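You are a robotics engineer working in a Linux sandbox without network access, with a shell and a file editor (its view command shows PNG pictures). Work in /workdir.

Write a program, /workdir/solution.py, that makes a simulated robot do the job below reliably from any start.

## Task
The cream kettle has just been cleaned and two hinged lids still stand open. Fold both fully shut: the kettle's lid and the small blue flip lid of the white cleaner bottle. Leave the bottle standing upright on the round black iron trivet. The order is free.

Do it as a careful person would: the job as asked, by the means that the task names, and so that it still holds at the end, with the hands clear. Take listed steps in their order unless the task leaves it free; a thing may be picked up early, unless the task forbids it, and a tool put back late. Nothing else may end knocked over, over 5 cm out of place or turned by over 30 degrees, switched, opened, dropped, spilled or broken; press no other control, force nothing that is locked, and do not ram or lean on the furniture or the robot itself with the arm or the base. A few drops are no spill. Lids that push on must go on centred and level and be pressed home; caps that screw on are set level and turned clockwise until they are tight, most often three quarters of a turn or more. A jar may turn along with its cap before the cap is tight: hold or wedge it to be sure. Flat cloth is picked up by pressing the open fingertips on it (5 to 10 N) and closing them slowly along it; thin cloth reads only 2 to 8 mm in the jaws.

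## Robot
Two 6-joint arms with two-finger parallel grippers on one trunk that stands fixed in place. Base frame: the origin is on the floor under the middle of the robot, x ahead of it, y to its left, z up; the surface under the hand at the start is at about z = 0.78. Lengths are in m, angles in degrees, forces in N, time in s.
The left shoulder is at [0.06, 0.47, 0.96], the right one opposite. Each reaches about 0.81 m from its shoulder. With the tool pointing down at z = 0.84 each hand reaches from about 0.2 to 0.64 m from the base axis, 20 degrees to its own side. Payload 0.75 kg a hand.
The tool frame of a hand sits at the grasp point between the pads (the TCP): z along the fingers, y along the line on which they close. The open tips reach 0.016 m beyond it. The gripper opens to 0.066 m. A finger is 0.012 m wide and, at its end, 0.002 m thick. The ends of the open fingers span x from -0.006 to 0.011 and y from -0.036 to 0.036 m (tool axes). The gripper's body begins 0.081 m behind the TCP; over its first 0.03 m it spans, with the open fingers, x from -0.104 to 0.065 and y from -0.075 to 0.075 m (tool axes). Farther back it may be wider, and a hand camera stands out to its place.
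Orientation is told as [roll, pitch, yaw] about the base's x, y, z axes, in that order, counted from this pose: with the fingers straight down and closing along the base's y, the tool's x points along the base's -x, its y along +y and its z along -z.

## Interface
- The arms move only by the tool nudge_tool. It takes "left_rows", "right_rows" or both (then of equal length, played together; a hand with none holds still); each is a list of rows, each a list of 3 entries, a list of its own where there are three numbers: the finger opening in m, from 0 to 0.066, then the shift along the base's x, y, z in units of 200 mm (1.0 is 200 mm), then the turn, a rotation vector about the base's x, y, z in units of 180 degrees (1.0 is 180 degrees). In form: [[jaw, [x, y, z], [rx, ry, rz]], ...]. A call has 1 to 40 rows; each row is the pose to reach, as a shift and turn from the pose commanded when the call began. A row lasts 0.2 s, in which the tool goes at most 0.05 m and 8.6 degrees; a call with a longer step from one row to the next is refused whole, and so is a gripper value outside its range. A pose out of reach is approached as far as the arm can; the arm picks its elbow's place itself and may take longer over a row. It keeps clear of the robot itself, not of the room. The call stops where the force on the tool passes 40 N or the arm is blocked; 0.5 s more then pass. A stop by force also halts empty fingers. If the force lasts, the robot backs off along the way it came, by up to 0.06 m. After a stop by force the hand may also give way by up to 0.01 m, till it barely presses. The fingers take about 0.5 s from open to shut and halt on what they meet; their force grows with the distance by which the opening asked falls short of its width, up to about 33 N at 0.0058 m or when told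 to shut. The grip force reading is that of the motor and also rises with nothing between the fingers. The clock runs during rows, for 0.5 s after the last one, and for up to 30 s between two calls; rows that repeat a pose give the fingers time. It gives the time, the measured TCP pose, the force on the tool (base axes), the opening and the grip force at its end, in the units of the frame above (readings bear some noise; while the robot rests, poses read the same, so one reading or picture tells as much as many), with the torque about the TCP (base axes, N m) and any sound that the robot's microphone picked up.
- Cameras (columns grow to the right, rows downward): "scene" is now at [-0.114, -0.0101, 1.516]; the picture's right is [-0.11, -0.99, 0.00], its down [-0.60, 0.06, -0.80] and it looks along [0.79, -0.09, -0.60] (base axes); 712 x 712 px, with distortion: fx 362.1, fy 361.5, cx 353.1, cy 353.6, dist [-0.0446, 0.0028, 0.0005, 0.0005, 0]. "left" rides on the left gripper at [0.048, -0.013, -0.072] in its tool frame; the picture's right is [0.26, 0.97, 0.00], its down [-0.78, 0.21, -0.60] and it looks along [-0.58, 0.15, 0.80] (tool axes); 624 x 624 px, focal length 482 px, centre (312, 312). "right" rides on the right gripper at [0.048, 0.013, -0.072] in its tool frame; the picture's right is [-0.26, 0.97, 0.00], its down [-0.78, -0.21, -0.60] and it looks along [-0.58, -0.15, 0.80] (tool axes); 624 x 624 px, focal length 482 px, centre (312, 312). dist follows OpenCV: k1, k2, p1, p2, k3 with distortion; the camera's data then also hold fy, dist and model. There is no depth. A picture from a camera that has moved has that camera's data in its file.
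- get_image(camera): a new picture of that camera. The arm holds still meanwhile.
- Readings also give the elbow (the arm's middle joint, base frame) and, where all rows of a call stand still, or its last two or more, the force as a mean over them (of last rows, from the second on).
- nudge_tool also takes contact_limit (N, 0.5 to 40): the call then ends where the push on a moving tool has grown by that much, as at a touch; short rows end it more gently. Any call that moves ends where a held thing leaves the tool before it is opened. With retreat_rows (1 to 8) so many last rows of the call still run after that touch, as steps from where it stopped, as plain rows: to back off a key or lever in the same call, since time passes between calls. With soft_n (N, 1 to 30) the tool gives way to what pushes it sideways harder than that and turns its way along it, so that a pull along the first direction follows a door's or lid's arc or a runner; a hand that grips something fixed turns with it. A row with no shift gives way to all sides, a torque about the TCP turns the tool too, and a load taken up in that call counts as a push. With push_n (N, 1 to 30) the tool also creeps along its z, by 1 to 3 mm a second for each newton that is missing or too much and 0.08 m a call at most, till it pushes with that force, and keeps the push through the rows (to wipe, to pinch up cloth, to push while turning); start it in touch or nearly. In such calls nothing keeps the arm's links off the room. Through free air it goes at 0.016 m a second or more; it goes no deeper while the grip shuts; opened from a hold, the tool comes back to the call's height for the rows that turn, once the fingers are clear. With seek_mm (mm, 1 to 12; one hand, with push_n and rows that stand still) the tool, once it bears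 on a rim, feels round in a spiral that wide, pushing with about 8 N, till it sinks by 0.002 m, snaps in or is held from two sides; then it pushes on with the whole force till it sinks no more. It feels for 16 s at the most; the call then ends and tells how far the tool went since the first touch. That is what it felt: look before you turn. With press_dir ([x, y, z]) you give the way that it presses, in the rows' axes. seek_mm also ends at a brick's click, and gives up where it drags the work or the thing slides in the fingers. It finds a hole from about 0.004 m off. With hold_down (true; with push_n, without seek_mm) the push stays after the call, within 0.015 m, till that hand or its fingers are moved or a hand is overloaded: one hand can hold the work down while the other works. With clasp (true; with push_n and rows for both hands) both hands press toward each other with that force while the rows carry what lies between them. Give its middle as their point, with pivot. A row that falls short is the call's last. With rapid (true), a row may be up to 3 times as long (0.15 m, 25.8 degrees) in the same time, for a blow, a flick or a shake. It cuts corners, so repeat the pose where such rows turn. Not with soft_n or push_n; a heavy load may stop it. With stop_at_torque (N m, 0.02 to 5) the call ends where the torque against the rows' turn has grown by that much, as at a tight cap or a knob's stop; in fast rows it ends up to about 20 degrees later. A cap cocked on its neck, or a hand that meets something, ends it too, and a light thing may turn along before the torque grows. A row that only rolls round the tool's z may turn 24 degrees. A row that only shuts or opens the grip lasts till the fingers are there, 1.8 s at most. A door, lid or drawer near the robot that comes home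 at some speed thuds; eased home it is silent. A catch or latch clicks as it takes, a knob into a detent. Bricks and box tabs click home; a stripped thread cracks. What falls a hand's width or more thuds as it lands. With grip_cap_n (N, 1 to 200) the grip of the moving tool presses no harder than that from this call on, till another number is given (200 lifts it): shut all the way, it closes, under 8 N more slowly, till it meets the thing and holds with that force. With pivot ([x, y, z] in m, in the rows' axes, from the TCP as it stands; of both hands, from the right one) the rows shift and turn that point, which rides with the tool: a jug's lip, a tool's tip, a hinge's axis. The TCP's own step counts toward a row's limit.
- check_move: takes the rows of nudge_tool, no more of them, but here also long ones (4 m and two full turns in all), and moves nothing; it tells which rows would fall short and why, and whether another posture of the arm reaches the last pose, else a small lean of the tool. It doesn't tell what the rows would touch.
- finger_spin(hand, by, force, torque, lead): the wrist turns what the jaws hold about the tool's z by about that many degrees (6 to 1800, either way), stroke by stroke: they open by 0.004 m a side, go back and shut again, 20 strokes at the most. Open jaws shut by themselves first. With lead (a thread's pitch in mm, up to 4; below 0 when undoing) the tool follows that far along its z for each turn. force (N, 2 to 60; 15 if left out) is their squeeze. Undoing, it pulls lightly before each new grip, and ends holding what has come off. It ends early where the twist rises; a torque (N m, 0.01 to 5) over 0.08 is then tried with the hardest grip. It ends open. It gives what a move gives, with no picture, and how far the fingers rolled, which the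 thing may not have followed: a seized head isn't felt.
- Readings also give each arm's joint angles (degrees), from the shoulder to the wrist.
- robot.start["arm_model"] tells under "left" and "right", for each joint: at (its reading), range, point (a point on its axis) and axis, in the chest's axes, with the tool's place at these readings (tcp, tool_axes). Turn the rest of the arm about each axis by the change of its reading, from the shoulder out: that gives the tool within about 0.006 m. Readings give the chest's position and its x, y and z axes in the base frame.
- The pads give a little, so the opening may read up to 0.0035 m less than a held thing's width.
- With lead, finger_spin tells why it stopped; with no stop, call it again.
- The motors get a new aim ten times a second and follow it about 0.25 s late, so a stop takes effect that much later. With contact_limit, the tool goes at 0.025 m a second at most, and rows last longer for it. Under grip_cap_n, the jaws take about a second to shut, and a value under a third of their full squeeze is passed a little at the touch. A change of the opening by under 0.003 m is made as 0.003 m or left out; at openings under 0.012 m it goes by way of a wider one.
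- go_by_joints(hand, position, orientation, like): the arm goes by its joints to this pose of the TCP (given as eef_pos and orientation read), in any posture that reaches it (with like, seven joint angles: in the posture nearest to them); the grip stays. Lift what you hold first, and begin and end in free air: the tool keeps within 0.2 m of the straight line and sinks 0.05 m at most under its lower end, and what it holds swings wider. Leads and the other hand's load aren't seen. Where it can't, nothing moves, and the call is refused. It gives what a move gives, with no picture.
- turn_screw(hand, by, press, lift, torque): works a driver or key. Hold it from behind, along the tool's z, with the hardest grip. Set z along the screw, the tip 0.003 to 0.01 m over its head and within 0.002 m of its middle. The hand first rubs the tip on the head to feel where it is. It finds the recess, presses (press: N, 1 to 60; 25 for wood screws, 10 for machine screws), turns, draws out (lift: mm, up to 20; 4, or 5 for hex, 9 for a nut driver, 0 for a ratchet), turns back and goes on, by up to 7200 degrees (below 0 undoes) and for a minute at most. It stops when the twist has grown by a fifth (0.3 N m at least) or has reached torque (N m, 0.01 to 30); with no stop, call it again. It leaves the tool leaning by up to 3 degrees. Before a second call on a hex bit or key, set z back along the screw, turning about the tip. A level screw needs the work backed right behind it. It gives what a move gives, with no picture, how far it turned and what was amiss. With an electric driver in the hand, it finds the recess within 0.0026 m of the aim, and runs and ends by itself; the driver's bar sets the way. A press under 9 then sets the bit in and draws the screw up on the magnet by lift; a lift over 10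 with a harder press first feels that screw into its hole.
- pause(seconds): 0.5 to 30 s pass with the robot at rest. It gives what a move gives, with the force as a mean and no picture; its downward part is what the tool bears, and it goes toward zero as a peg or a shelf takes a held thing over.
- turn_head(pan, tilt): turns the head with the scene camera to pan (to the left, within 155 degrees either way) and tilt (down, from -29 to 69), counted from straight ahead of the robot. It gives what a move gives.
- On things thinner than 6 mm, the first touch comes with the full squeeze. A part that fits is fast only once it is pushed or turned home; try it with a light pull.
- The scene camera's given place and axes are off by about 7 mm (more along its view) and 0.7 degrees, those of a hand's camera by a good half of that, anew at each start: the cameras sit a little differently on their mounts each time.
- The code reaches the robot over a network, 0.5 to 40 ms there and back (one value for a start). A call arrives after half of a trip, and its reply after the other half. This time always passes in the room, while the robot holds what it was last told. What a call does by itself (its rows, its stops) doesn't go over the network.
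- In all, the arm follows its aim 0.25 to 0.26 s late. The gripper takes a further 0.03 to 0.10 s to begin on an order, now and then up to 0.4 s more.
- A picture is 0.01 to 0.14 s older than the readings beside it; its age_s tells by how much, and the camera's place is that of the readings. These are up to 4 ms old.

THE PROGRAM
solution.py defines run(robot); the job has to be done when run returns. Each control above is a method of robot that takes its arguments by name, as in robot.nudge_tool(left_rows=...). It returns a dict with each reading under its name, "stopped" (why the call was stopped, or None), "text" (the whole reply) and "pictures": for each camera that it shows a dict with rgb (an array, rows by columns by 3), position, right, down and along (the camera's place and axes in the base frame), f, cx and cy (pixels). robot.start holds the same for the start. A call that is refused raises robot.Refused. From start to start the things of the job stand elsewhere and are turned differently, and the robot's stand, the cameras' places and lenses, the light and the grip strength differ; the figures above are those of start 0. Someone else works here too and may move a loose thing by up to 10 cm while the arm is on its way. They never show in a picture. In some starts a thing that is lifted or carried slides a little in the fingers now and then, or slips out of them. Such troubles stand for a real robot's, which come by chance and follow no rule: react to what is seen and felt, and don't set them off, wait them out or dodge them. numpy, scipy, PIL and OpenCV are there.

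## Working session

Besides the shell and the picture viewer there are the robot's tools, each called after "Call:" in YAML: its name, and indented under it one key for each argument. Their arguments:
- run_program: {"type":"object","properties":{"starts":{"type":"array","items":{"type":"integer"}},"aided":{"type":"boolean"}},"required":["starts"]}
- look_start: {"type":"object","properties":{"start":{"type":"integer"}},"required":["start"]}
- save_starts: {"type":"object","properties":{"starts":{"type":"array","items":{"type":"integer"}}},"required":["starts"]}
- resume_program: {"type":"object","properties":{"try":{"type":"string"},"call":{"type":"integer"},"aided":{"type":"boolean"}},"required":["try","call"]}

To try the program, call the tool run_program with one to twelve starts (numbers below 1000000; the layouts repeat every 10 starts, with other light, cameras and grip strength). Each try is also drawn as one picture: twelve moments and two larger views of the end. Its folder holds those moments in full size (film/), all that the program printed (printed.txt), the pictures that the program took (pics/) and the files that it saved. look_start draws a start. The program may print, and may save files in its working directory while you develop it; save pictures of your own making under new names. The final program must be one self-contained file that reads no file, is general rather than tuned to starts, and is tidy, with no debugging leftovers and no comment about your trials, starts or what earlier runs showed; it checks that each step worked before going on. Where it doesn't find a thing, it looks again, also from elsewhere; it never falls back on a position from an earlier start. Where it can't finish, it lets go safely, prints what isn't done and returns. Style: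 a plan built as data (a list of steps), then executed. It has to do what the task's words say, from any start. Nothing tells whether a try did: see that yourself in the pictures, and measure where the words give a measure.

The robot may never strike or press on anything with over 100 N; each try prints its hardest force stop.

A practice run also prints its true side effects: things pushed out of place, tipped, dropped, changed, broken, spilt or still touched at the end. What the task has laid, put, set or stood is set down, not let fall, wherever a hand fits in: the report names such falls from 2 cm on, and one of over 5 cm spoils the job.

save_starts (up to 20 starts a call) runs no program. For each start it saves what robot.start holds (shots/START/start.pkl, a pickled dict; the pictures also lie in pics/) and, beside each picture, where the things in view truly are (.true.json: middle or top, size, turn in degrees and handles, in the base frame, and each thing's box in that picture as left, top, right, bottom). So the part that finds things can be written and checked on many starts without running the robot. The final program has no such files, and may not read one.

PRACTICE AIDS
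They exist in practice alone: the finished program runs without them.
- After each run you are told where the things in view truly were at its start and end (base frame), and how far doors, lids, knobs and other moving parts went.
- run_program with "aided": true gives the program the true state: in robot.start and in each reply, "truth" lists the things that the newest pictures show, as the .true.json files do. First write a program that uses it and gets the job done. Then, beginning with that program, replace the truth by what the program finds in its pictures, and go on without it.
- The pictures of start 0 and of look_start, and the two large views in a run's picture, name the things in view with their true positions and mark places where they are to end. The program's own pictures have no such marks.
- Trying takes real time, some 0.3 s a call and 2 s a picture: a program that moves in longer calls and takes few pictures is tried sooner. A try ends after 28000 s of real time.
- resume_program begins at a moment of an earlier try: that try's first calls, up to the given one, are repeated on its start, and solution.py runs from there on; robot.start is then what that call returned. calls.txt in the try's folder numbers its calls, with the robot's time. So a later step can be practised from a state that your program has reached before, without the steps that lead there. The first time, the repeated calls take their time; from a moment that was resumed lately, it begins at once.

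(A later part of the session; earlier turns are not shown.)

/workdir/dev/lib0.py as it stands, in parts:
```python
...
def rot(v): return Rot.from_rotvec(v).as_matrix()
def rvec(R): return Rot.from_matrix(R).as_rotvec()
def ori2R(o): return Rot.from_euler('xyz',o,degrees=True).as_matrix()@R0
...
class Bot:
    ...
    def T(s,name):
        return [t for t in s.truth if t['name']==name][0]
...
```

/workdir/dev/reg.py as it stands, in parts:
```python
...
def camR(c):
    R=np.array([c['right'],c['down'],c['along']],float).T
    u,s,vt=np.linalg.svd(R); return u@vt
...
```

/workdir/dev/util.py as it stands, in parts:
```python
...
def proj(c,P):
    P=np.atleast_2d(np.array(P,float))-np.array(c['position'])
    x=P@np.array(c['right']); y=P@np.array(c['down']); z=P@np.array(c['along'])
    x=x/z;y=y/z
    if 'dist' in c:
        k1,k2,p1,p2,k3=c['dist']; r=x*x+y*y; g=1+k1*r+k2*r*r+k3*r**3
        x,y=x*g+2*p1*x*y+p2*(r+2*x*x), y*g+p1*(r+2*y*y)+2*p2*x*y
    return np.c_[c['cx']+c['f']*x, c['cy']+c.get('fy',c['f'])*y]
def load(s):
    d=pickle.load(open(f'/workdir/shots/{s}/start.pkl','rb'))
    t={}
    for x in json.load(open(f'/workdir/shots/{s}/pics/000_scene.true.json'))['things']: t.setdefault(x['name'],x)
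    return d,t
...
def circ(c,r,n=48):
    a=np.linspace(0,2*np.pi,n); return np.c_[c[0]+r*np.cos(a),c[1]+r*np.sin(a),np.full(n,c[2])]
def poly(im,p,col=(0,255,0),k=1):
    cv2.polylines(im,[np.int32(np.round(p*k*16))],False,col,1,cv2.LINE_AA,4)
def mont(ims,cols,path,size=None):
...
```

View /workdir/m0.png

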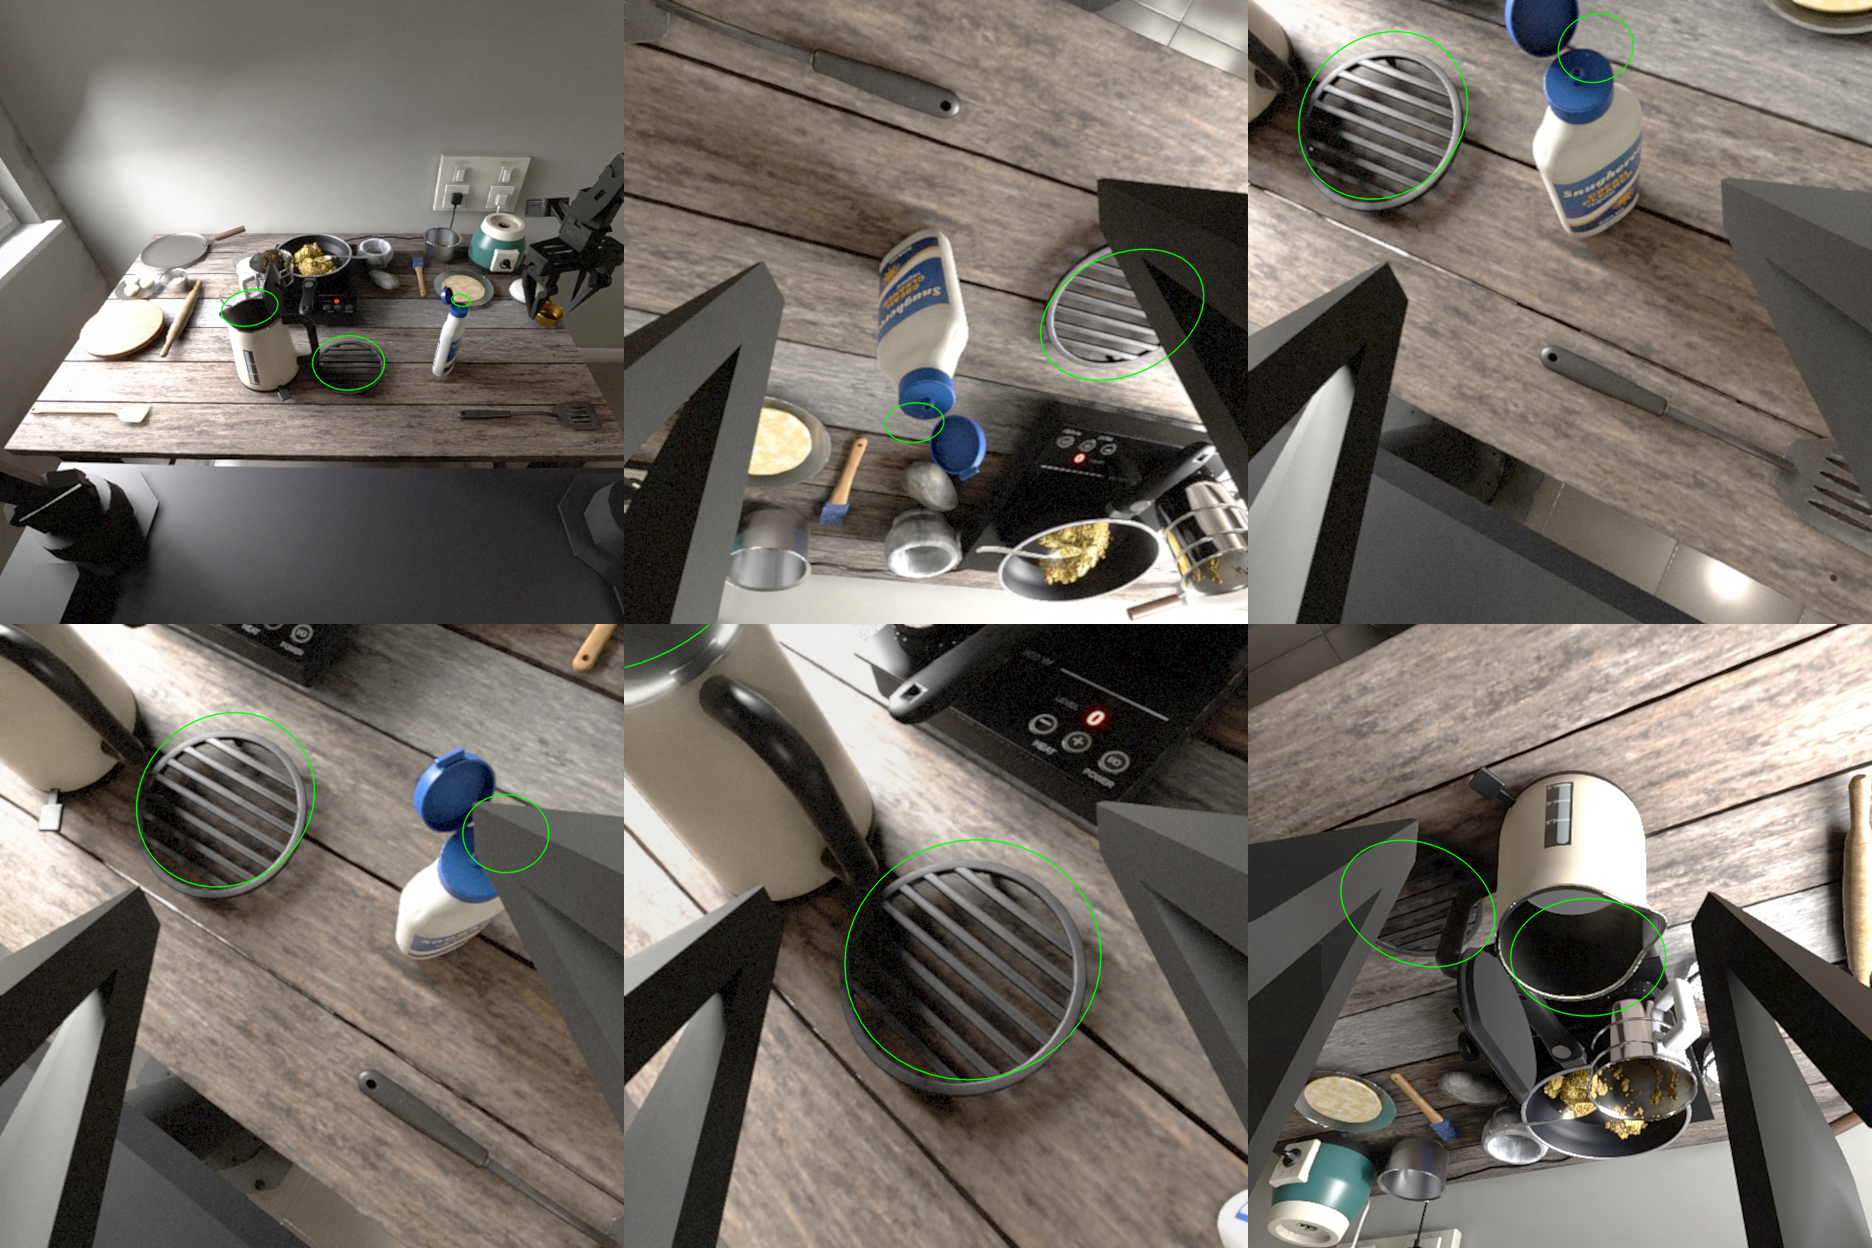

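```bash
cd /workdir/dev; cat > t3.py <<'E'
from ba import *
np.set_printoptions(precision=1,suppress=True,linewidth=200)
L,C2=pickle.load(open('ba2.pkl','rb'))
d,_=load(0); AM=d['arm_model']
def fk(h,q):
    m=AM[h]; R=np.eye(3); t=np.zeros(3)
    for i in (0,1,3,4,5,6):
        a=np.array(m['axis'][i]); a/=np.linalg.norm(a); Q=rot(a*np.radians(q[i]-m['at'][i])); p=np.array(m['point'][i])
        t=t+R@(p-Q@p); R=R@Q
    return R@np.array(m['tcp'])+t+[0,0,.96], R@np.array(m['tool_axes']).T
for t,h,s in L[1:]:
    p,R=fk(h,s[h+'_joint angles']); print('fk',(p-s[h+'_eef_pos'])*1000,np.degrees(rvec(R@ori2R(s[h+'_orientation']).T)),end=' | ')
print()
def gauge(g,c):
    Q=rot([0,0,g[2]]); o=np.array([.45,0,.78])
    return o+(1+g[3])*Q@(np.array(c['position'])-o)+[g[0],g[1],0], Q@camR(c)
def model(x,h,s):
    k=4+(12 if h=='left' else 0); dq=np.insert(x[k:k+6],2,0); q=np.array(s[h+'_joint angles'])
    p0,R0=fk(h,q); p1,R1=fk(h,q+np.degrees(dq)); c=s['pictures'][h]
    Q=R1@R0.T
    return p1+Q@(c['position']-p0)+R1@x[k+6:k+9], R1@rot(x[k+9:k+12])@R0.T@camR(c), p1-p0
def res(x,show=False):
    r=[]
    for (t,h,s),c in zip(L,C2):
        p,R=gauge(x,c)
        if h=='scene':
            c0=s['pictures'][h]; r+=[(p-c0['position'])/0.006,rvec(R@camR(c0).T)/np.radians(.5)]
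            if show: print(h,(p-c0['position'])*1000,np.degrees(rvec(R@camR(c0).T)))
        else:
            pm,Rm,dt=model(x,h,s); r+=[(p-pm)/0.001,rvec(R@Rm.T)/np.radians(.15)]
            if show: print(h,(p-pm)*1000,np.degrees(rvec(R@Rm.T)).round(2),'tcp err',dt*1000)
    for k in (4,16): r+=[x[k:k+6]/np.radians(3),x[k+6:k+9]/0.004,x[k+9:k+12]/np.radians(1)]
    return np.concatenate(r)
x=least_squares(res,np.zeros(28)).x; res(x,True)
print('gauge',x[:2]*1000,np.degrees(x[2]),x[3])
for k in (4,16): print('dq',np.degrees(x[k:k+6]),'mount',x[k+6:k+9]*1000,np.degrees(x[k+9:k+12]))
ims=[]
for c in [C2[i] for i in (0,1,4,5,7,11)]:
    p,R=gauge(x,c); c={**c,'position':p,'right':R[:,0],'down':R[:,1],'along':R[:,2]}
    im=gam(c['rgb']).copy()
    poly(im,proj(c,circ([.482,-.224,0.985],0.02))); poly(im,proj(c,circ([.47,.02,.798],0.09))); poly(im,proj(c,circ([.47,.23,.976],0.06)))
    ims.append(im[:624,:624])
mont(ims,3,'../m0.png',(500,500))
E
python3 t3.py
```

```text
fk [-0.   0.1  0.1] [ 0. -0. -0.] | fk [ 0.2 -0.2 -0.3] [0.  0.1 0. ] | fk [ 0.1 -0.4 -0.2] [-0.1 -0.  -0. ] | fk [-0.2  0.4  0.3] [ 0.1 -0.1  0.1] | fk [-0.1  0.1 -0.4] [-0.1  0.1  0. ] | fk [0.  0.2 0.2] [ 0.  0. -0.] | fk [ 0.3 -0.  -0.3] [-0.1  0.  -0. ] | fk [0.5 0.2 0.1] [ 0.  -0.  -0.1] | fk [ 0.   0.2 -0.2] [ 0.1  0.  -0.1] | fk [0.2 0.2 0.4] [0. 0. 0.] | fk [-0.3 -0.2 -0.1] [-0.   0.1 -0.1] | fk [-0.1  0.1  0.3] [-0.1 -0.  -0. ] | fk [ 0.1  0.2 -0.2] [ 0. -0.  0.] | fk [-0.3 -0.1  0.3] [-0. -0.  0.] | fk [ 0.2 -0.1 -0.6] [ 0.   0.  -0.1] | fk [ 0.4  0.2 -0.4] [ 0.  0. -0.] | 
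scene [1.7 2.4 5.8] [0.3 0.1 0.3]
right [ 0.5 -1.3 -0.7] [ 0.1  0.1 -0. ] tcp err [-3.7  5.8  0.9]
right [ 0.1  0.3 -0.8] [ 0.  -0.   0.1] tcp err [-3.8  5.8  0.5]
right [0.8 0.3 0.3] [0. 0. 0.] tcp err [-4.3  6.1  0.8]
right [ 0.5 -0.4  0.9] [0.  0.  0.1] tcp err [-2.2  2.8  1.5]
right [-0.1 -1.3 -0.4] [ 0.  0. -0.] tcp err [-0.8 -0.1  2.6]
right [-0.8 -1.7 -1.1] [ 0.  -0.  -0.1] tcp err [ 2.1 -2.7  4. ]
right [-0.9 -0.4 -0. ] [ 0.  -0.   0.1] tcp err [ 7.8 -8.2  3.9]
right [0.1 1.5 0.4] [-0.1  0.2  0.1] tcp err [ 12.9 -13.5   3.4]
right [-0.1  0.6  0.3] [ 0.1 -0.  -0. ] tcp err [ 7.1 -8.9  3.6]
right [-0.2  0.4  0.6] [ 0. -0.  0.] tcp err [ 7.1 -8.9  3.6]
left [1.  0.5 0. ] [-0.   0.1  0. ] tcp err [-1.4 -3.7  1.2]
left [-0.6  1.  -1.2] [-0.1  0.1  0.1] tcp err [-0.7 -2.4  2.3]
left [ 0.9 -0.6  0.5] [-0.  -0.  -0.1] tcp err [-1.4 -3.8  2.5]
left [ 0.4  0.2 -0.1] [ 0.1 -0.  -0. ] tcp err [-1.  -2.3  3.8]
left [-0.8  1.1 -0.6] [-0.  0. -0.] tcp err [-0.5 -0.6  5.2]
left [-0.9 -0.2  1.1] [-0.   0.1 -0.3] tcp err [0.9 4.5 4.3]
gauge [16.4  2.2] 0.01043144477479252 0.026910597214423255
dq [-1.4 -0.5  0.5  4.2 -0.8  1.2] mount [-2.1  1.   5. ] [0.1 0.  0.1]
dq [-0.7 -0.6  0.4  2.4 -1.1 -1. ] mount [ 6.1 -1.  -3.3] [-0.  -0.2  0.1]
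```

View /workdir/m0.png

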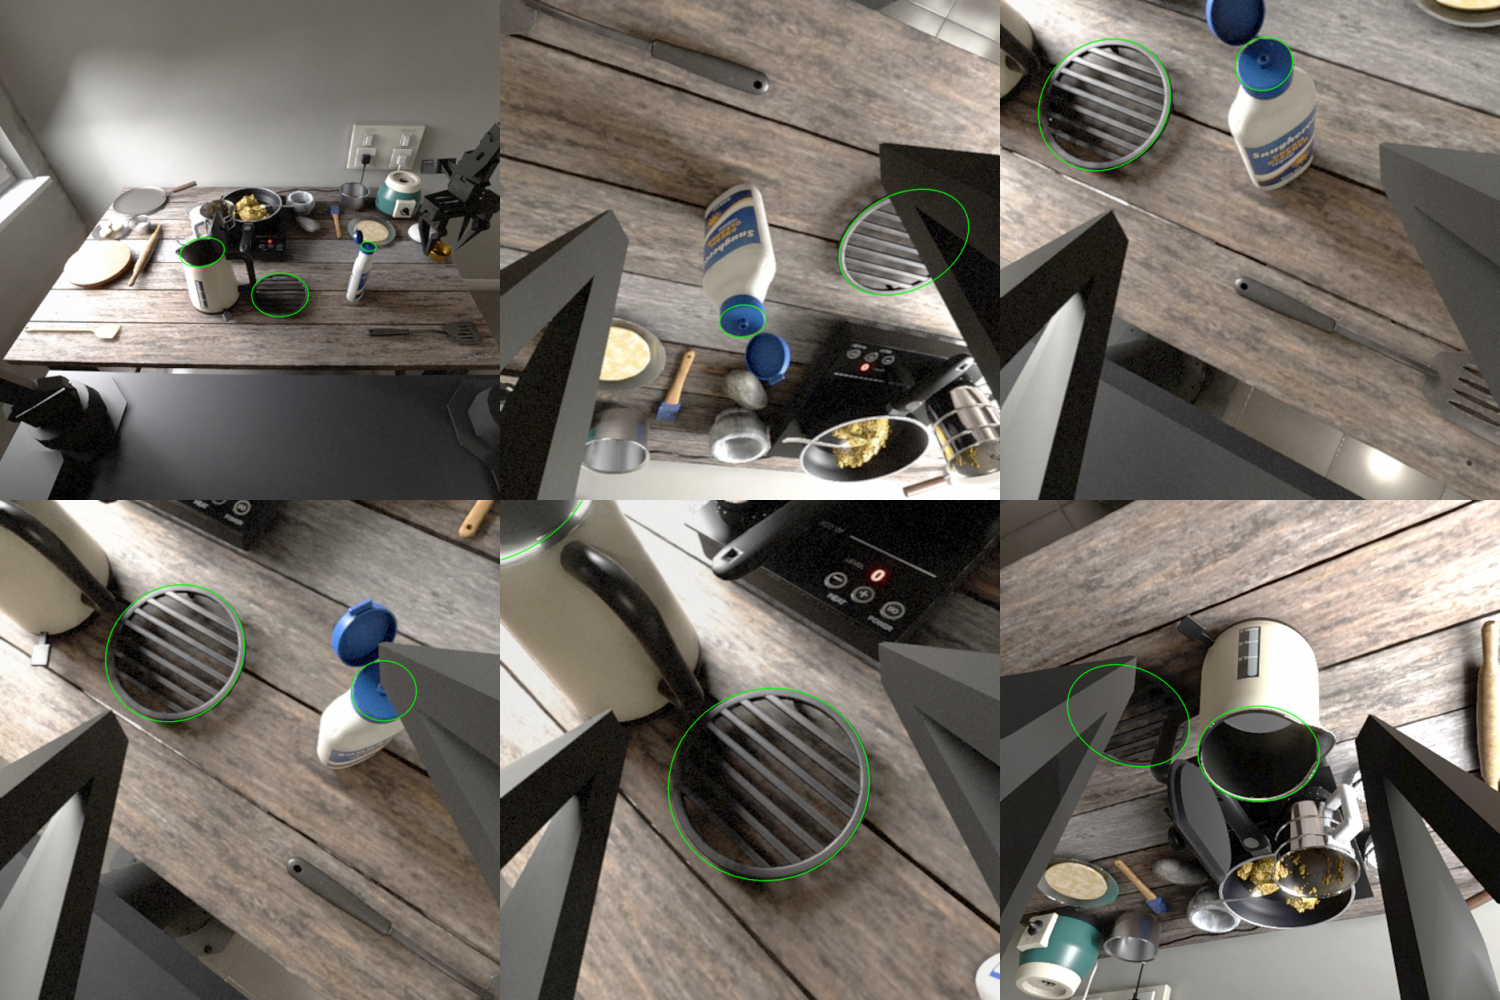

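```bash
mkdir -p /workdir/src; cd /workdir/src; cat > a_base.py <<'E'
import math
from dataclasses import dataclass, field

import cv2
import numpy as np
from scipy.optimize import least_squares, minimize
from scipy.spatial.transform import Rotation

TABLE = 0.78
OPEN = 0.066
TIP = 0.016                      # how far the fingertips reach beyond the TCP
UP = np.array([0.0, 0.0, 1.0])
HANDS = ("left", "right")
JOINTS = [0, 1, 3, 4, 5, 6]      # the six of the seven listed joints that move
TOOL_DOWN = np.diag([-1.0, 1.0, -1.0])


class Trouble(Exception):
    """A step did not go as planned."""


# --------------------------------------------------------------------------
# Geometry
# --------------------------------------------------------------------------

def norm(v):
    return float(np.linalg.norm(v))


def unit(v):
    return np.asarray(v, float) / norm(v)


def rot(v):
    return cv2.Rodrigues(np.asarray(v, float))[0]


def rotvec(matrix):
    return Rotation.from_matrix(matrix).as_rotvec()


def rot_z(angle):
    return rot([0.0, 0.0, angle])


def heading(angle):
    return np.array([math.cos(angle), math.sin(angle), 0.0])


def wrap(angle):
    return (angle + math.pi) % (2 * math.pi) - math.pi


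def orthonormal(matrix):
    u, _, vt = np.linalg.svd(matrix)
    return u @ vt


def aim(azimuth, lean, roll):
    """Tool axes that lean from straight down toward an azimuth, rolled about the fingers."""
    return rot_z(azimuth) @ rot([0, -math.radians(lean), 0]) @ TOOL_DOWN @ rot_z(math.radians(roll))


def ring(radius, z, count=48):
    a = np.linspace(0, 2 * math.pi, count, endpoint=False)
    return np.c_[radius * np.cos(a), radius * np.sin(a), np.full(count, z)]


class Arm:
    """One arm's chain of joints, with the offsets between their readings and their true angles."""

    def __init__(self, hand, start):
        model = start["arm_model"][hand]
        chest, axes = np.array(start["chest position"]), orthonormal(np.array(start["chest axes"]).T)
        self.hand = hand
        self.side = 1 if hand == "left" else -1
        self.at = np.radians(model["at"])[JOINTS]
        self.low, self.high = np.radians(model["range"])[JOINTS].T
        self.points = np.array(model["point"])[JOINTS] @ axes.T + chest
        self.axes = np.array([axes @ unit(model["axis"][j]) for j in JOINTS])
        self.tcp = axes @ np.array(model["tcp"]) + chest
        self.tool = axes @ orthonormal(np.array(model["tool_axes"]).T)
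        self.shoulder = self.points[1]
        self.offset = np.zeros(6)

    def chain(self, q):
        """TCP, tool axes, and each joint's point and axis at the joint angles q."""
        turn, shift, points, axes = np.eye(3), np.zeros(3), [], []
        for point, axis, angle in zip(self.points, self.axes, q - self.at):
            points.append(turn @ point + shift)
            axes.append(turn @ axis)
            turn = turn @ rot(axis * angle)
            shift = points[-1] - turn @ point
        return turn @ self.tcp + shift, turn @ self.tool, np.array(points), np.array(axes)

    def true_pose(self, q):
        return self.chain(q + self.offset)[:2]

    def azimuth(self, point):
        return math.atan2(point[1] - self.shoulder[1], point[0] - self.shoulder[0])

    def solve(self, position, axes, seed):
        """Joint readings near seed that truly give this pose, or None."""
        q = seed.copy()
        for _ in range(40):
            tcp, tool, points, joints = self.chain(q + self.offset)
            error = np.r_[position - tcp, 0.2 * cv2.Rodrigues(axes @ tool.T)[0].ravel()]
            if norm(error) < 1e-4:
                return q
            jac = np.vstack([np.cross(joints, tcp - points).T, 0.2 * joints.T])
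            step = np.linalg.solve(jac.T @ jac + 1e-5 * np.eye(6), jac.T @ error)
            q = np.clip(q + step * min(1.0, 0.5 / norm(step)), self.low + 0.02, self.high - 0.02)
        return None

    def posture(self, position, axes):
        """Joint readings for a pose with the elbow up and the wrist bent down, or None."""
        azimuth = self.azimuth(position - 0.2 * axes[:, 2])
        seed = np.array([-self.side * azimuth, -0.1, 1.5, 0.0, 1.2, 0.0])
        for roll in (0.0, 2.0, -2.0):
            seed[5] = roll
            q = self.solve(position, axes, seed)
            if q is not None and q[4] > 0:
                return q
        return None
E
cat > b_sight.py <<'E'


# --------------------------------------------------------------------------
# Cameras, and their calibration on the grain of the table
# --------------------------------------------------------------------------

class View:
    """A picture with the best known pose of its camera."""

    def __init__(self, camera, picture, q=None, opening=OPEN):
        self.camera, self.q, self.opening = camera, q, opening
        self.rgb = np.ascontiguousarray(picture["rgb"])
        self.given = (np.array(picture["position"], float),
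                      orthonormal(np.array([picture["right"], picture["down"], picture["along"]], float).T))
        self.position, self.axes = self.given
        self.f = picture["f"]
        self.matrix = np.array([[self.f, 0, picture["cx"] - 0.5],
                                [0, picture.get("fy", self.f), picture["cy"] - 0.5], [0, 0, 1.0]])
        self.dist = np.array(picture.get("dist", np.zeros(5)), float)
        self.slack = np.zeros(6)     # what the arm's model leaves unexplained for this picture
        self.links = 0               # grain matches with other pictures

    def project(self, points):
        """Pixels of points in the base frame; far outside the picture for those behind the camera."""
        local = (np.asarray(points, float) - self.position) @ self.axes
        depth = np.maximum(local[..., 2], 1e-6)
        x, y = np.clip(local[..., 0] / depth, -2, 2), np.clip(local[..., 1] / depth, -2, 2)
        k1, k2, p1, p2, k3 = self.dist
        r = x * x + y * y
        gain = 1 + r * (k1 + r * (k2 + r * k3))
        x, y = x * gain + 2 * p1 * x * y + p2 * (r + 2 * x * x), y * gain + p1 * (r + 2 * y * y) + 2 * p2 * x * y
        pixels = np.stack([x, y], -1) * np.diag(self.matrix)[:2] + self.matrix[:2, 2]
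        pixels[local[..., 2] < 0.01] = -1000
        return pixels

    def local_rays(self, pixels):
        xy = cv2.undistortPoints(np.asarray(pixels, float).reshape(-1, 1, 2), self.matrix, self.dist)
        return np.c_[xy.reshape(-1, 2), np.ones(len(xy))]

    def hit(self, pixels, z):
        """Where the rays through pixels meet the level plane at height z."""
        rays = self.local_rays(pixels) @ self.axes.T
        return self.position + rays * ((z - self.position[2]) / np.minimum(rays[:, 2], -1e-6))[:, None]

    def inside(self, pixels, margin=2):
        height, width = self.rgb.shape[:2]
        return ((pixels[..., 0] > margin) & (pixels[..., 0] < width - 1 - margin)
                & (pixels[..., 1] > margin) & (pixels[..., 1] < height - 1 - margin))


def sample(image, pixels):
    """Bilinear values of an image at an array of pixels."""
    flat = np.asarray(pixels, np.float32).reshape(-1, 2)
    padded = np.zeros((-(-len(flat) // 1024) * 1024, 2), np.float32)
    padded[:len(flat)] = flat
    values = cv2.remap(image, padded.reshape(-1, 1024, 2), None, cv2.INTER_LINEAR, borderMode=cv2.BORDER_REPLICATE)
    return values.reshape((-1,) + image.shape[2:])[:len(flat)].reshape(pixels.shape[:-1] + image.shape[2:])


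def blur(image, sigma):
    return cv2.GaussianBlur(image, (0, 0), sigma)


def level_grid(x_range, y_range, z, step):
    x, y = np.meshgrid(np.arange(*x_range, step), np.arange(*y_range, step), indexing="ij")
    return np.stack([x, y, np.full(x.shape, z)], -1)


class Calibration:
    """Finds the cameras' true poses and the arms' joint offsets from the table top that all pictures share."""

    STEP = 0.0015
    FIRST = {"left": 0, "right": 12, "scene": 24}
    ARM_PRIOR = np.r_[np.radians([1.5, 1.5, 1.5, 3, 2, 2]), [0.004] * 3, np.radians([0.5] * 3)]
    PRIOR = np.r_[ARM_PRIOR, ARM_PRIOR, 0.005, 0.005, 0.008, np.radians([0.6] * 3)]
    SLACK = np.r_[[0.001] * 3, np.radians([0.15] * 3)]

    def __init__(self, arms):
        self.arms, self.views, self.pairs = arms, [], []
        self.errors = np.zeros(len(self.PRIOR))
        self.grid = level_grid((0.1, 0.9), (-0.7, 0.7), TABLE, self.STEP)
        self.sift = cv2.SIFT_create(2500, contrastThreshold=0.02, edgeThreshold=15, enable_precise_upscale=True)

    def add(self, view):
        self.place(view)
        self.describe(view)
        shared = [np.count_nonzero(view.cover & other.cover) for other in self.views]
        partners = set(np.argsort(shared)[-4:]) | set(range(min(1, len(shared))))
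        self.views.append(view)
        for index in partners:
            rays = self.match(self.views[index], view)
            if rays is not None:
                self.pairs.append((index, len(self.views) - 1) + rays)
                view.links += len(rays[0])
                self.views[index].links += len(rays[0])
        if view.links:
            self.adjust()

    def place(self, view):
        """Sets a view's pose from the errors found so far; returns its derivative by them."""
        first = self.FIRST[view.camera]
        position, axes = view.given
        jac = np.zeros((6, len(self.errors)))
        frame = axes
        if view.camera != "scene":
            arm = self.arms[view.camera]
            read_tcp, read_tool = arm.chain(view.q)[:2]
            tcp, frame, points, joints = arm.chain(view.q + arm.offset)
            turn = frame @ read_tool.T
            position, axes = tcp + turn @ (position - read_tcp), turn @ axes
            jac[:, first:first + 6] = np.vstack([np.cross(joints, position - points).T, joints.T])
            first += 6
        mount = self.errors[first:first + 6]
        jac[:3, first:first + 3] = jac[3:, first + 3:first + 6] = frame
        view.position = position + frame @ mount[:3] + view.slack[:3]
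        view.axes = rot(frame @ mount[3:] + view.slack[3:]) @ axes
        return jac

    def describe(self, view):
        """Features of the picture as laid flat on the table."""
        pixels = view.project(self.grid)
        seen = view.inside(pixels)
        weight = seen.astype(np.float32)
        grey = np.log(cv2.cvtColor(view.rgb, cv2.COLOR_RGB2GRAY).astype(np.float32) + 8)
        detail = view.f * self.STEP / max(view.position[2] - TABLE, 0.05)
        flat = sample(blur(grey, max(0.3, 0.35 * detail)), pixels) * weight
        flat = blur((flat - blur(flat, 13) / (blur(weight, 13) + 1e-6)) * weight, 0.8)
        flat = np.clip(128 + 300 * flat, 0, 255).astype(np.uint8)
        found = self.sift.detect(flat, cv2.erode(seen.astype(np.uint8), np.ones((9, 9), np.uint8)))
        keys = [cv2.KeyPoint(*key.pt, key.size, 0, key.response, key.octave)
                for key in {key.pt: key for key in found}.values()]
        view.cover, view.spots = seen[::10, ::10], np.zeros((0, 3))
        if keys:
            keys, words = self.sift.compute(flat, keys)
            cells = np.array([key.pt for key in keys])[:, ::-1]
            view.spots = self.grid[0, 0] + np.c_[cells * self.STEP, np.zeros(len(cells))]
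            view.words = np.sqrt(words / (words.sum(1, keepdims=True) + 1e-6))
            view.rays = view.local_rays(view.project(view.spots))

    @staticmethod
    def match(a, b):
        """Rays of two views through the same spots of the table, or None."""
        if min(len(a.spots), len(b.spots)) < 30:
            return None
        likeness = a.words @ b.words.T
        for axis in (0, 1):
            apart = a.spots[:, axis, None].astype(np.float32) - b.spots[:, axis].astype(np.float32)
            likeness[np.abs(apart) > 0.12] = 0
        i, j = np.arange(len(likeness)), likeness.argmax(1)
        best, mutual = likeness[i, j], likeness.argmax(0)[j] == i
        likeness[i, j] = 0
        good = mutual & (best > 0.7) & (1 - best < 0.8 * (1 - likeness.max(1)))
        i, j = i[good], j[good]
        if len(i) < 30:
            return None
        warp, fits = cv2.findHomography(a.spots[i, :2] * 1000, b.spots[j, :2] * 1000, cv2.RANSAC, 2.0, maxIters=3000)
        if warp is None or fits.sum() < 30:
            return None
        keep = np.flatnonzero(fits)
        keep = np.random.default_rng(0).permutation(keep)[:150]
        if a.spots[i[keep], :2].std(0).min() < 0.015:
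            return None
        return a.rays[i[keep]], b.rays[j[keep]]

    @staticmethod
    def landing(view, rays):
        """Where rays meet the table, and the derivative of that by the camera's shift and turn."""
        rays = rays @ view.axes.T
        arms = rays * ((TABLE - view.position[2]) / rays[:, 2])[:, None]
        shift = np.zeros((len(rays), 2, 3))
        shift[:, 0, 0] = shift[:, 1, 1] = 1
        shift[:, :, 2] = -rays[:, :2] / rays[:, 2:]
        return (view.position + arms)[:, :2], np.concatenate([shift, np.cross(arms[:, None], shift)], 2)

    def adjust(self):
        """Robust Gauss-Newton over the shared errors and each picture's own slack."""
        shared, count = len(self.errors), len(self.views)
        prior = np.r_[self.PRIOR, np.tile(self.SLACK, count)] ** -2
        for scale in (0.02, 0.005, 0.002, 0.001, 0.0007, 0.0007):
            chain = np.hstack([np.vstack([self.place(view) for view in self.views]), np.eye(6 * count)])
            hessian, gradient = np.zeros((6 * count, 6 * count)), np.zeros(6 * count)
            for a, b, rays_a, rays_b in self.pairs:
                (at_a, jac_a), (at_b, jac_b) = self.landing(self.views[a], rays_a), self.landing(self.views[b], rays_b)
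                gap = at_a - at_b
                jac = np.concatenate([jac_a, -jac_b], 2)
                for column, index in ((2, a), (8, b)):   # gaps count relative to the cameras' heights
                    jac[:, :, column] -= 0.5 * gap / (self.views[index].position[2] - TABLE)
                weight = np.repeat(1 / (1 + (gap ** 2).sum(1) / scale ** 2), 2) / 0.001 ** 2
                jac, cells = jac.reshape(-1, 12), np.r_[6 * a:6 * a + 6, 6 * b:6 * b + 6]
                hessian[np.ix_(cells, cells)] += jac.T @ (jac * weight[:, None])
                gradient[cells] += jac.T @ (gap.ravel() * weight)
            state = np.concatenate([self.errors] + [view.slack for view in self.views])
            state -= np.linalg.solve(chain.T @ hessian @ chain + np.diag(prior), chain.T @ gradient + prior * state)
            self.errors = state[:shared]
            for view, slack in zip(self.views, state[shared:].reshape(-1, 6)):
                view.slack = slack
            for hand, arm in self.arms.items():
                arm.offset = self.errors[self.FIRST[hand]:self.FIRST[hand] + 6]
        for view in self.views:
            self.place(view)
E
cd ../dev; cat > t4.py <<'E'
import pickle,time
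exec(open('../src/a_base.py').read()+open('../src/b_sight.py').read())
np.set_printoptions(precision=1,suppress=True,linewidth=200)
L=pickle.load(open('../runs/002_start0/log.pkl','rb'))
L=[L[0]]+[l for l in L if l[1]!='scene']
d=pickle.load(open('../shots/0/start.pkl','rb'))
arms={h:Arm(h,d) for h in HANDS}; cal=Calibration(arms)
for _,c,s in L:
    t=time.time()
    v=View(c,s['pictures'][c],None if c=='scene' else np.radians(s[c+'_joint angles'])[JOINTS]); cal.add(v)
    e=cal.errors; k=cal.FIRST[c]
    print(c,v.links,'%.1fs'%(time.time()-t),np.degrees(e[k:k+6]),e[k+6:k+9]*1000,np.degrees(e[k+9:k+12]),'scene',e[24:27]*1000,np.degrees(e[27:]),'slack',v.slack[:3]*1000)
for h in HANDS:
    for roll in (0,170,-170,90):
        p=np.array([.4,.2*arms[h].side,1.1]); q=arms[h].posture(p,aim(arms[h].azimuth(p),45,roll)); print(h,roll,None if q is None else np.degrees(q))
E
python3 t4.py
```

```text
scene 0 0.6s [0. 0. 0. 0. 0. 0.] [] [] scene [0. 0. 0.] [0. 0. 0.] slack [0. 0. 0.]
right 150 0.4s [-1.2 -0.2  0.7  3.9 -1.1  1.1] [ 1.2 -0.9  2.1] [-0.2 -0.1  0.1] scene [-2.1 -1.7 -1.5] [ 0.1 -0.3 -0.3] slack [-0.  -0.1 -0.1]
right 300 0.5s [-1.2 -0.3  1.   4.  -1.5  1.1] [-0.2 -0.1  2.9] [-0.1 -0.   0.1] scene [-2.4 -2.9 -2.3] [ 0.1 -0.5 -0.2] slack [ 0.  -0.1 -0.4]
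right 450 0.4s [-1.  -0.3  1.   4.2 -1.7  1.3] [-0.8  0.7  2.9] [0.  0.1 0.1] scene [-4.2 -2.9 -1.6] [ 0.  -0.6 -0.2] slack [ 0.  -0.2  0.2]
right 598 0.5s [-1.  -0.1  0.6  4.3 -1.5  1.3] [-0.8  0.4  4. ] [0.  0.  0.1] scene [-4.2 -3.3 -1.3] [ 0.  -0.6 -0.3] slack [-0.   0.2  0.4]
right 600 0.5s [-1.  -0.   0.6  4.3 -1.5  1.2] [-0.7  0.5  3.3] [0.  0.1 0.1] scene [-4.5 -3.5 -2.3] [ 0.  -0.6 -0.3] slack [-0.2 -0.2 -0. ]
right 557 0.7s [-1.1 -0.2  0.5  4.2 -1.2  1.2] [-0.5  0.5  3. ] [0.  0.1 0.1] scene [-4.6 -3.6 -4.8] [ 0.  -0.6 -0.3] slack [-0.1 -0.2  0.2]
right 402 0.5s [-1.1 -0.2  0.3  4.2 -0.9  1.2] [-0.8  0.6  3.9] [0.  0.1 0.1] scene [-4.9 -3.6 -5.9] [ 0.  -0.5 -0.2] slack [0.  0.4 0.4]
right 411 0.5s [-1.1 -0.2 -0.2  4.2 -0.5  1.2] [-1.1  0.7  4.5] [-0.   0.1  0.1] scene [-5.6 -4.1 -7.8] [ 0.  -0.5 -0.3] slack [-0.   0.8  0.2]
right 513 0.5s [-1.1 -0.2 -0.1  4.2 -0.6  1.3] [-1.   0.6  4.6] [-0.   0.1  0.1] scene [-5.5 -3.9 -7.1] [ 0.1 -0.5 -0.3] slack [-0.4  0.5  0.1]
right 520 0.6s [-1.1 -0.2 -0.1  4.2 -0.6  1.3] [-1.   0.7  4.6] [-0.   0.1  0.1] scene [-5.4 -4.  -6.9] [ 0.  -0.5 -0.3] slack [-0.2  0.3  0.4]
left 333 0.8s [-0.7 -1.4  0.   2.3 -0.1 -1. ] [2.  1.9 1.1] [ 0.1 -0.1  0. ] scene [-5.5 -4.8 -5.6] [ 0.  -0.4 -0.1] slack [-0.   0.2 -0.1]
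left 577 0.6s [-0.5 -0.7 -0.8  2.2  0.1 -0.9] [3.8 2.5 2.1] [ 0.2 -0.1  0. ] scene [-5.3 -5.2 -5.1] [ 0.1 -0.4 -0.1] slack [-0.6  0.3 -0.5]
left 254 0.6s [-0.7 -0.6 -1.   2.2  0.2 -1. ] [5.3 0.5 2.2] [ 0.2 -0.1  0. ] scene [-4.8 -4.5 -5.1] [ 0.1 -0.5 -0.1] slack [ 0.1 -0.1  0.3]
left 388 0.7s [-1.  -0.6 -0.4  2.4 -0.3 -1.3] [ 5.5 -1.1  0.2] [ 0.1 -0.1  0.1] scene [-4.6 -4.7 -4.5] [ 0.1 -0.4 -0.1] slack [-0.1  0.5 -0.3]
left 592 0.5s [-0.9 -0.7 -0.1  2.5 -0.6 -1.2] [ 5.4 -1.2 -1.1] [ 0.  -0.2  0.1] scene [-4.1 -4.6 -4.3] [ 0.1 -0.4 -0.1] slack [-0.9  0.8 -0.4]
left 313 0.6s [-0.6 -0.5  0.3  2.3 -1.1 -1. ] [ 6.1 -1.3 -2.8] [ 0.  -0.2  0.1] scene [-3.  -4.2 -3. ] [ 0.1 -0.4 -0. ] slack [-0.7 -0.   1.1]
left 0 [ 39.1 -11.8 106.8  -2.3  41.4   1. ]
left 170 [  39.1  -11.9  106.8   -2.3   41.3 -169. ]
left -170 [ 39.1 -11.9 106.8  -2.3  41.3 171. ]
left 90 [ 39.1 -11.9 106.8  -2.4  41.4 -89. ]
right 0 [ 39.9 -11.8 106.5  -4.2  41.2  -1.2]
right 170 [ 39.9 -11.8 106.5  -4.2  41.1 168.7]
right -170 [  39.9  -11.8  106.5   -4.2   41.1 -171.3]
right 90 [ 39.9 -11.8 106.5  -4.1  41.2  88.7]
```

```bash
cd /workdir/src; cat > d_rig.py <<'E'


# --------------------------------------------------------------------------
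# The robot, moved in true coordinates
# --------------------------------------------------------------------------

class Rig:
    def __init__(self, robot):
        self.robot = robot
        self.state = dict(robot.start)
        self.arms = {hand: Arm(hand, robot.start) for hand in HANDS}
        self.calibration = Calibration(self.arms)
        self.jaw = {hand: OPEN for hand in HANDS}

    def note(self, reply):
        self.state.update(reply)
        return reply

    def joints(self, hand):
        return np.radians(self.state[hand + "_joint angles"])[JOINTS]

    def pose(self, hand):
        return self.arms[hand].true_pose(self.joints(hand))

    def force(self, hand):
        return np.array(self.state[hand + "_force"])

    def opening(self, hand):
        return self.state[hand + "_opening"]

    def look(self, camera):
        picture = self.robot.get_image(camera=camera)["pictures"][camera]
        if camera == "scene":
            view = View(camera, picture)
        else:
            view = View(camera, picture, self.joints(camera), self.opening(camera))
        self.calibration.add(view)
        return view

    def play(self, hand, postures, jaw=None, rest=0, **options):
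        """Takes a hand through joint postures that lie one row apart; returns why it stopped, or None."""
        arm = self.arms[hand]
        if jaw is not None:
            self.jaw[hand] = jaw
        postures = list(postures) + list(postures[-1:]) * rest
        tcp, tool = arm.chain(self.joints(hand))[:2]
        for first in range(0, len(postures), 40):
            rows = []
            for q in postures[first:first + 40]:
                position, axes = arm.chain(q)[:2]
                rows.append([self.jaw[hand], ((position - tcp) / 0.2).tolist(),
                             (rotvec(axes @ tool.T) / math.pi).tolist()])
            stopped = self.note(self.robot.nudge_tool(**{hand + "_rows": rows}, **options))["stopped"]
            if stopped:
                return stopped
            tcp, tool = position, axes
        return None

    def trace(self, hand, poses, step=0.025, start=None):
        """Joint postures along straight lines through poses, or None where that is out of reach."""
        arm = self.arms[hand]
        q = self.joints(hand) if start is None else start
        at, facing = arm.true_pose(q)
        postures = []
        for position, axes in poses:
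            turn = rotvec(axes @ facing.T)
            count = max(1, math.ceil(max(norm(position - at) / step, norm(turn) / math.radians(5))))
            for share in np.arange(1, count + 1) / count:
                q = arm.solve(at + (position - at) * share, rot(turn * share) @ facing, q)
                if q is None:
                    return None
                postures.append(q)
            at, facing = position, axes
        return postures

    def glide(self, hand, poses, step=0.025, **options):
        postures = self.trace(hand, poses, step)
        if postures is None:
            raise Trouble("the %s hand cannot reach along its path" % hand)
        return self.play(hand, postures, **options)

    def reach(self, hand, position, axes, step=0.025, within=0.0012, **options):
        """Goes straight to a pose and makes up for what the soft joints fall short."""
        for _ in range(4):
            stopped = self.glide(hand, [(position, axes)], step, rest=1, **options)
            if stopped or norm(self.pose(hand)[0] - position) < within:
                break
        return stopped

    def swing(self, hand, goal, **options):
        arm, q = self.arms[hand], self.joints(hand)
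        fine = [arm.chain(q + (goal - q) * share)[:2] for share in np.linspace(0, 1, 21)]
        count = 20 * max(max(norm(b[0] - a[0]) / 0.035, norm(rotvec(b[1] @ a[1].T)) / math.radians(7.5))
                         for a, b in zip(fine, fine[1:]))
        count = max(1, math.ceil(count))
        return self.play(hand, [q + (goal - q) * k / count for k in range(1, count + 1)], rest=2, **options)

    def grip(self, hand, jaw, **options):
        self.jaw[hand] = jaw
        self.note(self.robot.nudge_tool(**{hand + "_rows": [[jaw, [0, 0, 0], [0, 0, 0]]] * 3}, **options))
E
cd ../dev; cat > dbg.py <<'E'

import pickle
np.set_printoptions(precision=4,suppress=True,linewidth=200)
class Spy:
    def __init__(s,robot):
        s._r=robot; s.start=robot.start; s.Refused=robot.Refused; s.truth={}; s.log=[('start',{},robot.start)]; s._t(robot.start)
    def _t(s,r):
        for t in reversed(r.get('truth') or []): s.truth[t['name']]=t
    def __getattr__(s,n):
        f=getattr(s._r,n)
        def g(**kw):
            r=f(**kw); s._t(r); s.log.append((n,kw,r))
            extra=[l for l in r['text'].split('\n') if not l.startswith(('time','left','right','chest','head','taken'))]
            if extra: print('   [%d %s]'%(len(s.log)-1,n),' | '.join(extra)[:300])
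            return r
        return g
    def save(s): pickle.dump(s.log,open('log.pkl','wb'))
    def bottle(s):
        b=s.truth['cream cleaner']; l=s.truth['cream cleaner flip lid']
        return 'bottle %s tilt %s yaw %s lid %s'%(b['centre'],b['tilt'],b['yaw'],l['now'])
E
cat > e2.py <<'E'
def go(rig,h,p,lean,roll,**kw):
    arm=rig.arms[h]; p=np.array(p); q=arm.posture(p,aim(arm.azimuth(p),lean,roll)); rig.swing(h,q,**kw)
def pick(rig,h,path,u,leans=(0,10,20,30,40,50)):
    arm=rig.arms[h]
    for lean in leans:
        Z=aim(arm.azimuth(path[0]),lean,0)[:,2]
        y=unit(u-Z*(u@Z)); best=None
        for sg in (1,-1):
            R=np.c_[np.cross(sg*y,Z),sg*y,Z]
            qs=[arm.posture(p-TIP*Z,R) for p in path]
            if all(q is not None and q[2]>math.radians(25) for q in qs) and (best is None or abs(qs[0][5])<abs(best[1][5])): best=(R,qs[0])
        if best: print('lean',lean); return best
def run(robot):
    robot=Spy(robot); rig=Rig(robot)
    try:
        rig.note(robot.turn_head(pan=0,tilt=48))
        go(rig,'right',[.3,-.3,1.17],0,0); rig.look('scene'); rig.look('right')
        go(rig,'right',[.42,-.2,1.17],45,160); rig.look('right')
        go(rig,'right',[.35,-.1,1.15],70,160); rig.look('right')
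        go(rig,'right',[.33,-.3,1.17],10,-70); rig.look('right')
        h='right'
        L=robot.truth['cream cleaner flip lid']; piv=np.array(L['pivot']); u=np.cross(UP,unit(L['axis']))
        def at(a,r=0.03,t=0.008):
            a=math.radians(a); return piv+u*(r*math.cos(a)-t*math.sin(a))+UP*(r*math.sin(a)+t*math.cos(a))
        path=[piv-u*0.045+UP*0.07,piv-u*0.045+UP*0.016,at(120,0.028,0.011),at(100,0.028,0.010),at(80),at(60),at(40),at(20),at(10),at(0,0.028),at(0,0.028,0.004),at(0,0.028,0.0)]
        R,q=pick(rig,h,path,u); Z=R[:,2]
        rig.swing(h,q,jaw=0.0); rig.look(h); rig.look('scene')
        for k,p in enumerate(path):
            if k<9: rig.reach(h,p-TIP*Z,R,0.005 if k>1 else 0.02)
            else: rig.glide(h,[(p-TIP*Z,R)],0.002,rest=2)
            robot.get_image(camera='scene')
            d=rig.pose(h)[0]+TIP*Z-piv
            print(k,'tip u,z %.4f %.4f'%(d@u,d[2]),rig.force(h),robot.bottle())
        rig.glide(h,[(rig.pose(h)[0]+UP*0.08,R)],0.01); rig.look(h); rig.look('scene'); print(robot.bottle())
        go(rig,'right',[.3,-.35,1.17],0,0)
        h='left'
        go(rig,h,[.3,.3,1.2],0,0); rig.look(h)
        go(rig,h,[.42,.25,1.2],45,160); rig.look(h)
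        go(rig,h,[.36,.25,1.17],70,160); rig.look(h)
        L=robot.truth['kettle lid']; piv=np.array(L['pivot']); u=np.cross(UP,unit(L['axis']))
        path=[piv-u*0.03+UP*0.17,piv-u*0.03+UP*0.1,at(82,0.1,0.012),at(60,0.1,0.01),at(40,0.1,0.01),at(20,0.1,0.01),at(10,0.1,0.01),at(0,0.1,0.01),at(0,0.1,0.005),at(0,0.1,0.0)]
        R,q=pick(rig,h,path,u); Z=R[:,2]
        rig.swing(h,q,jaw=0.0); rig.look(h)
        for k,p in enumerate(path):
            if k<7: rig.reach(h,p-TIP*Z,R,0.01)
            else: rig.glide(h,[(p-TIP*Z,R)],0.002,rest=2)
            robot.get_image(camera='scene')
            d=rig.pose(h)[0]+TIP*Z-piv
            print(k,'tip u,z %.4f %.4f'%(d@u,d[2]),rig.force(h),robot.truth['kettle lid']['now'],robot.truth['kettle lid']['pivot'])
        rig.glide(h,[(rig.pose(h)[0]+UP*0.15,R)],0.01); rig.look(h); rig.look('scene')
    finally: robot.save()
E
cat ../src/a_base.py ../src/b_sight.py ../src/d_rig.py dbg.py e2.py > ../solution.py
```

```text
(no output)
```

Call:
run_program:
  starts: [3]
  aided: true

```text
start 3: the program ran to its end; ended at 115 s after 98 calls; force stops 0; side effects: none; picture: runs/003_start3/film.png
truly, at the start (base frame, m): kettle lid middle [0.471, 0.177, 1.036], turned to 82.0 degrees (shut 0.0, open 82.0); cream cleaner flip lid middle [0.428, -0.172, 1.002], turned to 120.0 degrees (shut 0.0, open 150.0); cream cleaner middle [0.455, -0.191, 0.883], turned 55.0 degrees; trivet top [0.47, 0.02, 0.798], turned -90.0 degrees; wooden spatula middle [0.33, 0.65, 0.786], turned -90.0 degrees
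truly, at the end (base frame, m): kettle lid middle [0.471, 0.227, 0.979], turned to -0.0 degrees (shut 0.0, open 82.0); cream cleaner flip lid middle [0.455, -0.191, 0.99], turned to -0.0 degrees (shut 0.0, open 150.0); cream cleaner middle [0.455, -0.191, 0.883], turned 55.0 degrees; trivet top [0.47, 0.02, 0.798], turned -90.0 degrees; kettle middle [0.47, 0.199, 0.878], turned -90.0 degrees; mixer jar middle [0.675, 0.246, 0.903], turned 132.0 degrees; kettle switch middle [0.373, 0.174, 0.802], turned to 0.0 degrees (shut 0.0, open 14.0); turner middle [0.33, -0.4, 0.79], turned -90.0 degrees; hob minus key middle [0.648, 0.088, 0.84], slid to -0.0 (shut 0.0, open 0.002); hob plus key middle [0.648, 0.057, 0.84], slid to -0.0 (shut 0.0, open 0.002); trivet middle [0.47, 0.02, 0.789], turned -90.0 degrees; hob power key middle [0.648, 0.025, 0.84], slid to -0.0 (shut 0.0, open 0.002); coconut bowl middle [0.723, 0.35, 0.807], turned -90.0 degrees
truly, parts that move: kettle lid turns from 0 (shut) to 82 (open) degrees: 82 at the start, -0 to 82 on the way, -0 at the end; cream cleaner flip lid turns from 0 (shut) to 150 (open) degrees: 120 at the start, -0 to 131.6 on the way, -0 at the end; kettle switch turns from 0 (shut) to 14 (open) degrees: 0 at the start, 0 to 0 on the way, 0 at the end; hob power key slides from 0 (shut) to 2 (open) mm: -0 at the start, -0 to -0 on the way, -0 at the end; hob plus key slides from 0 (shut) to 2 (open) mm: -0 at the start, -0 to -0 on the way, -0 at the end; hob minus key slides from 0 (shut) to 2 (open) mm: -0 at the start, -0 to -0 on the way, -0 at the end
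lean 0
0 tip u,z -0.0452 0.0695 [-13.8 -14.5  -7.7] bottle [0.455, -0.191, 0.883] tilt 0 yaw 55.0 lid 120.0
1 tip u,z -0.0448 0.0165 [11.3  9.5 -0.2] bottle [0.455, -0.191, 0.883] tilt 0 yaw 55.0 lid 120.0
2 tip u,z -0.0236 0.0192 [-11.8  -8.4  -3.2] bottle [0.462, -0.194, 0.884] tilt 4 yaw 55.0 lid 131.6
3 tip u,z -0.0139 0.0252 [-11.   -9.1  -5. ] bottle [0.463, -0.196, 0.884] tilt 5 yaw 55.0 lid 122.2
4 tip u,z -0.0035 0.0316 [-17.9 -12.3  -9.6] bottle [0.455, -0.191, 0.883] tilt 0 yaw 55.0 lid 64.9
5 tip u,z 0.0085 0.0300 [-18.5 -12.9  -8.4] bottle [0.455, -0.191, 0.883] tilt 0 yaw 55.0 lid 52.0
6 tip u,z 0.0180 0.0251 [-18.8 -12.1  -8.2] bottle [0.455, -0.191, 0.883] tilt 0 yaw 55.0 lid 34.3
7 tip u,z 0.0271 0.0164 [-10.3  -8.4  -3.9] bottle [0.455, -0.191, 0.883] tilt 0 yaw 55.0 lid 13.9
   [43 nudge_tool] heard: click
8 tip u,z 0.0283 0.0123 [-6.2 -3.4 -1.2] bottle [0.455, -0.191, 0.883] tilt 0 yaw 55.0 lid -0.0
9 tip u,z 0.0291 0.0083 [14.9 10.  16. ] bottle [0.455, -0.191, 0.883] tilt 0 yaw 55.0 lid -0.0
10 tip u,z 0.0289 0.0077 [-3.4 -1.8  5.1] bottle [0.455, -0.191, 0.883] tilt 0 yaw 55.0 lid -0.0
11 tip u,z 0.0291 0.0083 [11.4  7.  23.1] bottle [0.455, -0.191, 0.883] tilt 0 yaw 55.0 lid -0.0
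bottle [0.455, -0.191, 0.883] tilt 0 yaw 55.0 lid -0.0
lean 20
0 tip u,z -0.0300 0.1707 [ 24.4 -18.4  19.6] 82.0 [0.47, 0.168, 0.979]
1 tip u,z -0.0300 0.1055 [ 2.  -1.7  3.6] 82.0 [0.47, 0.168, 0.979]
2 tip u,z 0.0018 0.0997 [ 6.4 -4.3 -2.4] 81.7 [0.47, 0.168, 0.979]
   [75 nudge_tool] heard: click
3 tip u,z 0.0417 0.0914 [ 15.6 -10.3   8.3] -0.0 [0.47, 0.168, 0.979]
4 tip u,z 0.0704 0.0728 [ 6.6 -1.6  0.4] -0.0 [0.47, 0.168, 0.979]
5 tip u,z 0.0908 0.0436 [ 7.8 -4.  -2.3] -0.0 [0.47, 0.168, 0.979]
6 tip u,z 0.0979 0.0273 [15.3 -5.3  5. ] -0.0 [0.47, 0.168, 0.979]
7 tip u,z 0.0990 0.0142 [11.3 -5.3  4. ] -0.0 [0.47, 0.168, 0.979]
8 tip u,z 0.1001 0.0100 [ 7.5 -3.2  6.5] -0.0 [0.47, 0.168, 0.979]
9 tip u,z 0.1010 0.0067 [1.4 0.6 8.9] -0.0 [0.47, 0.168, 0.979]
```

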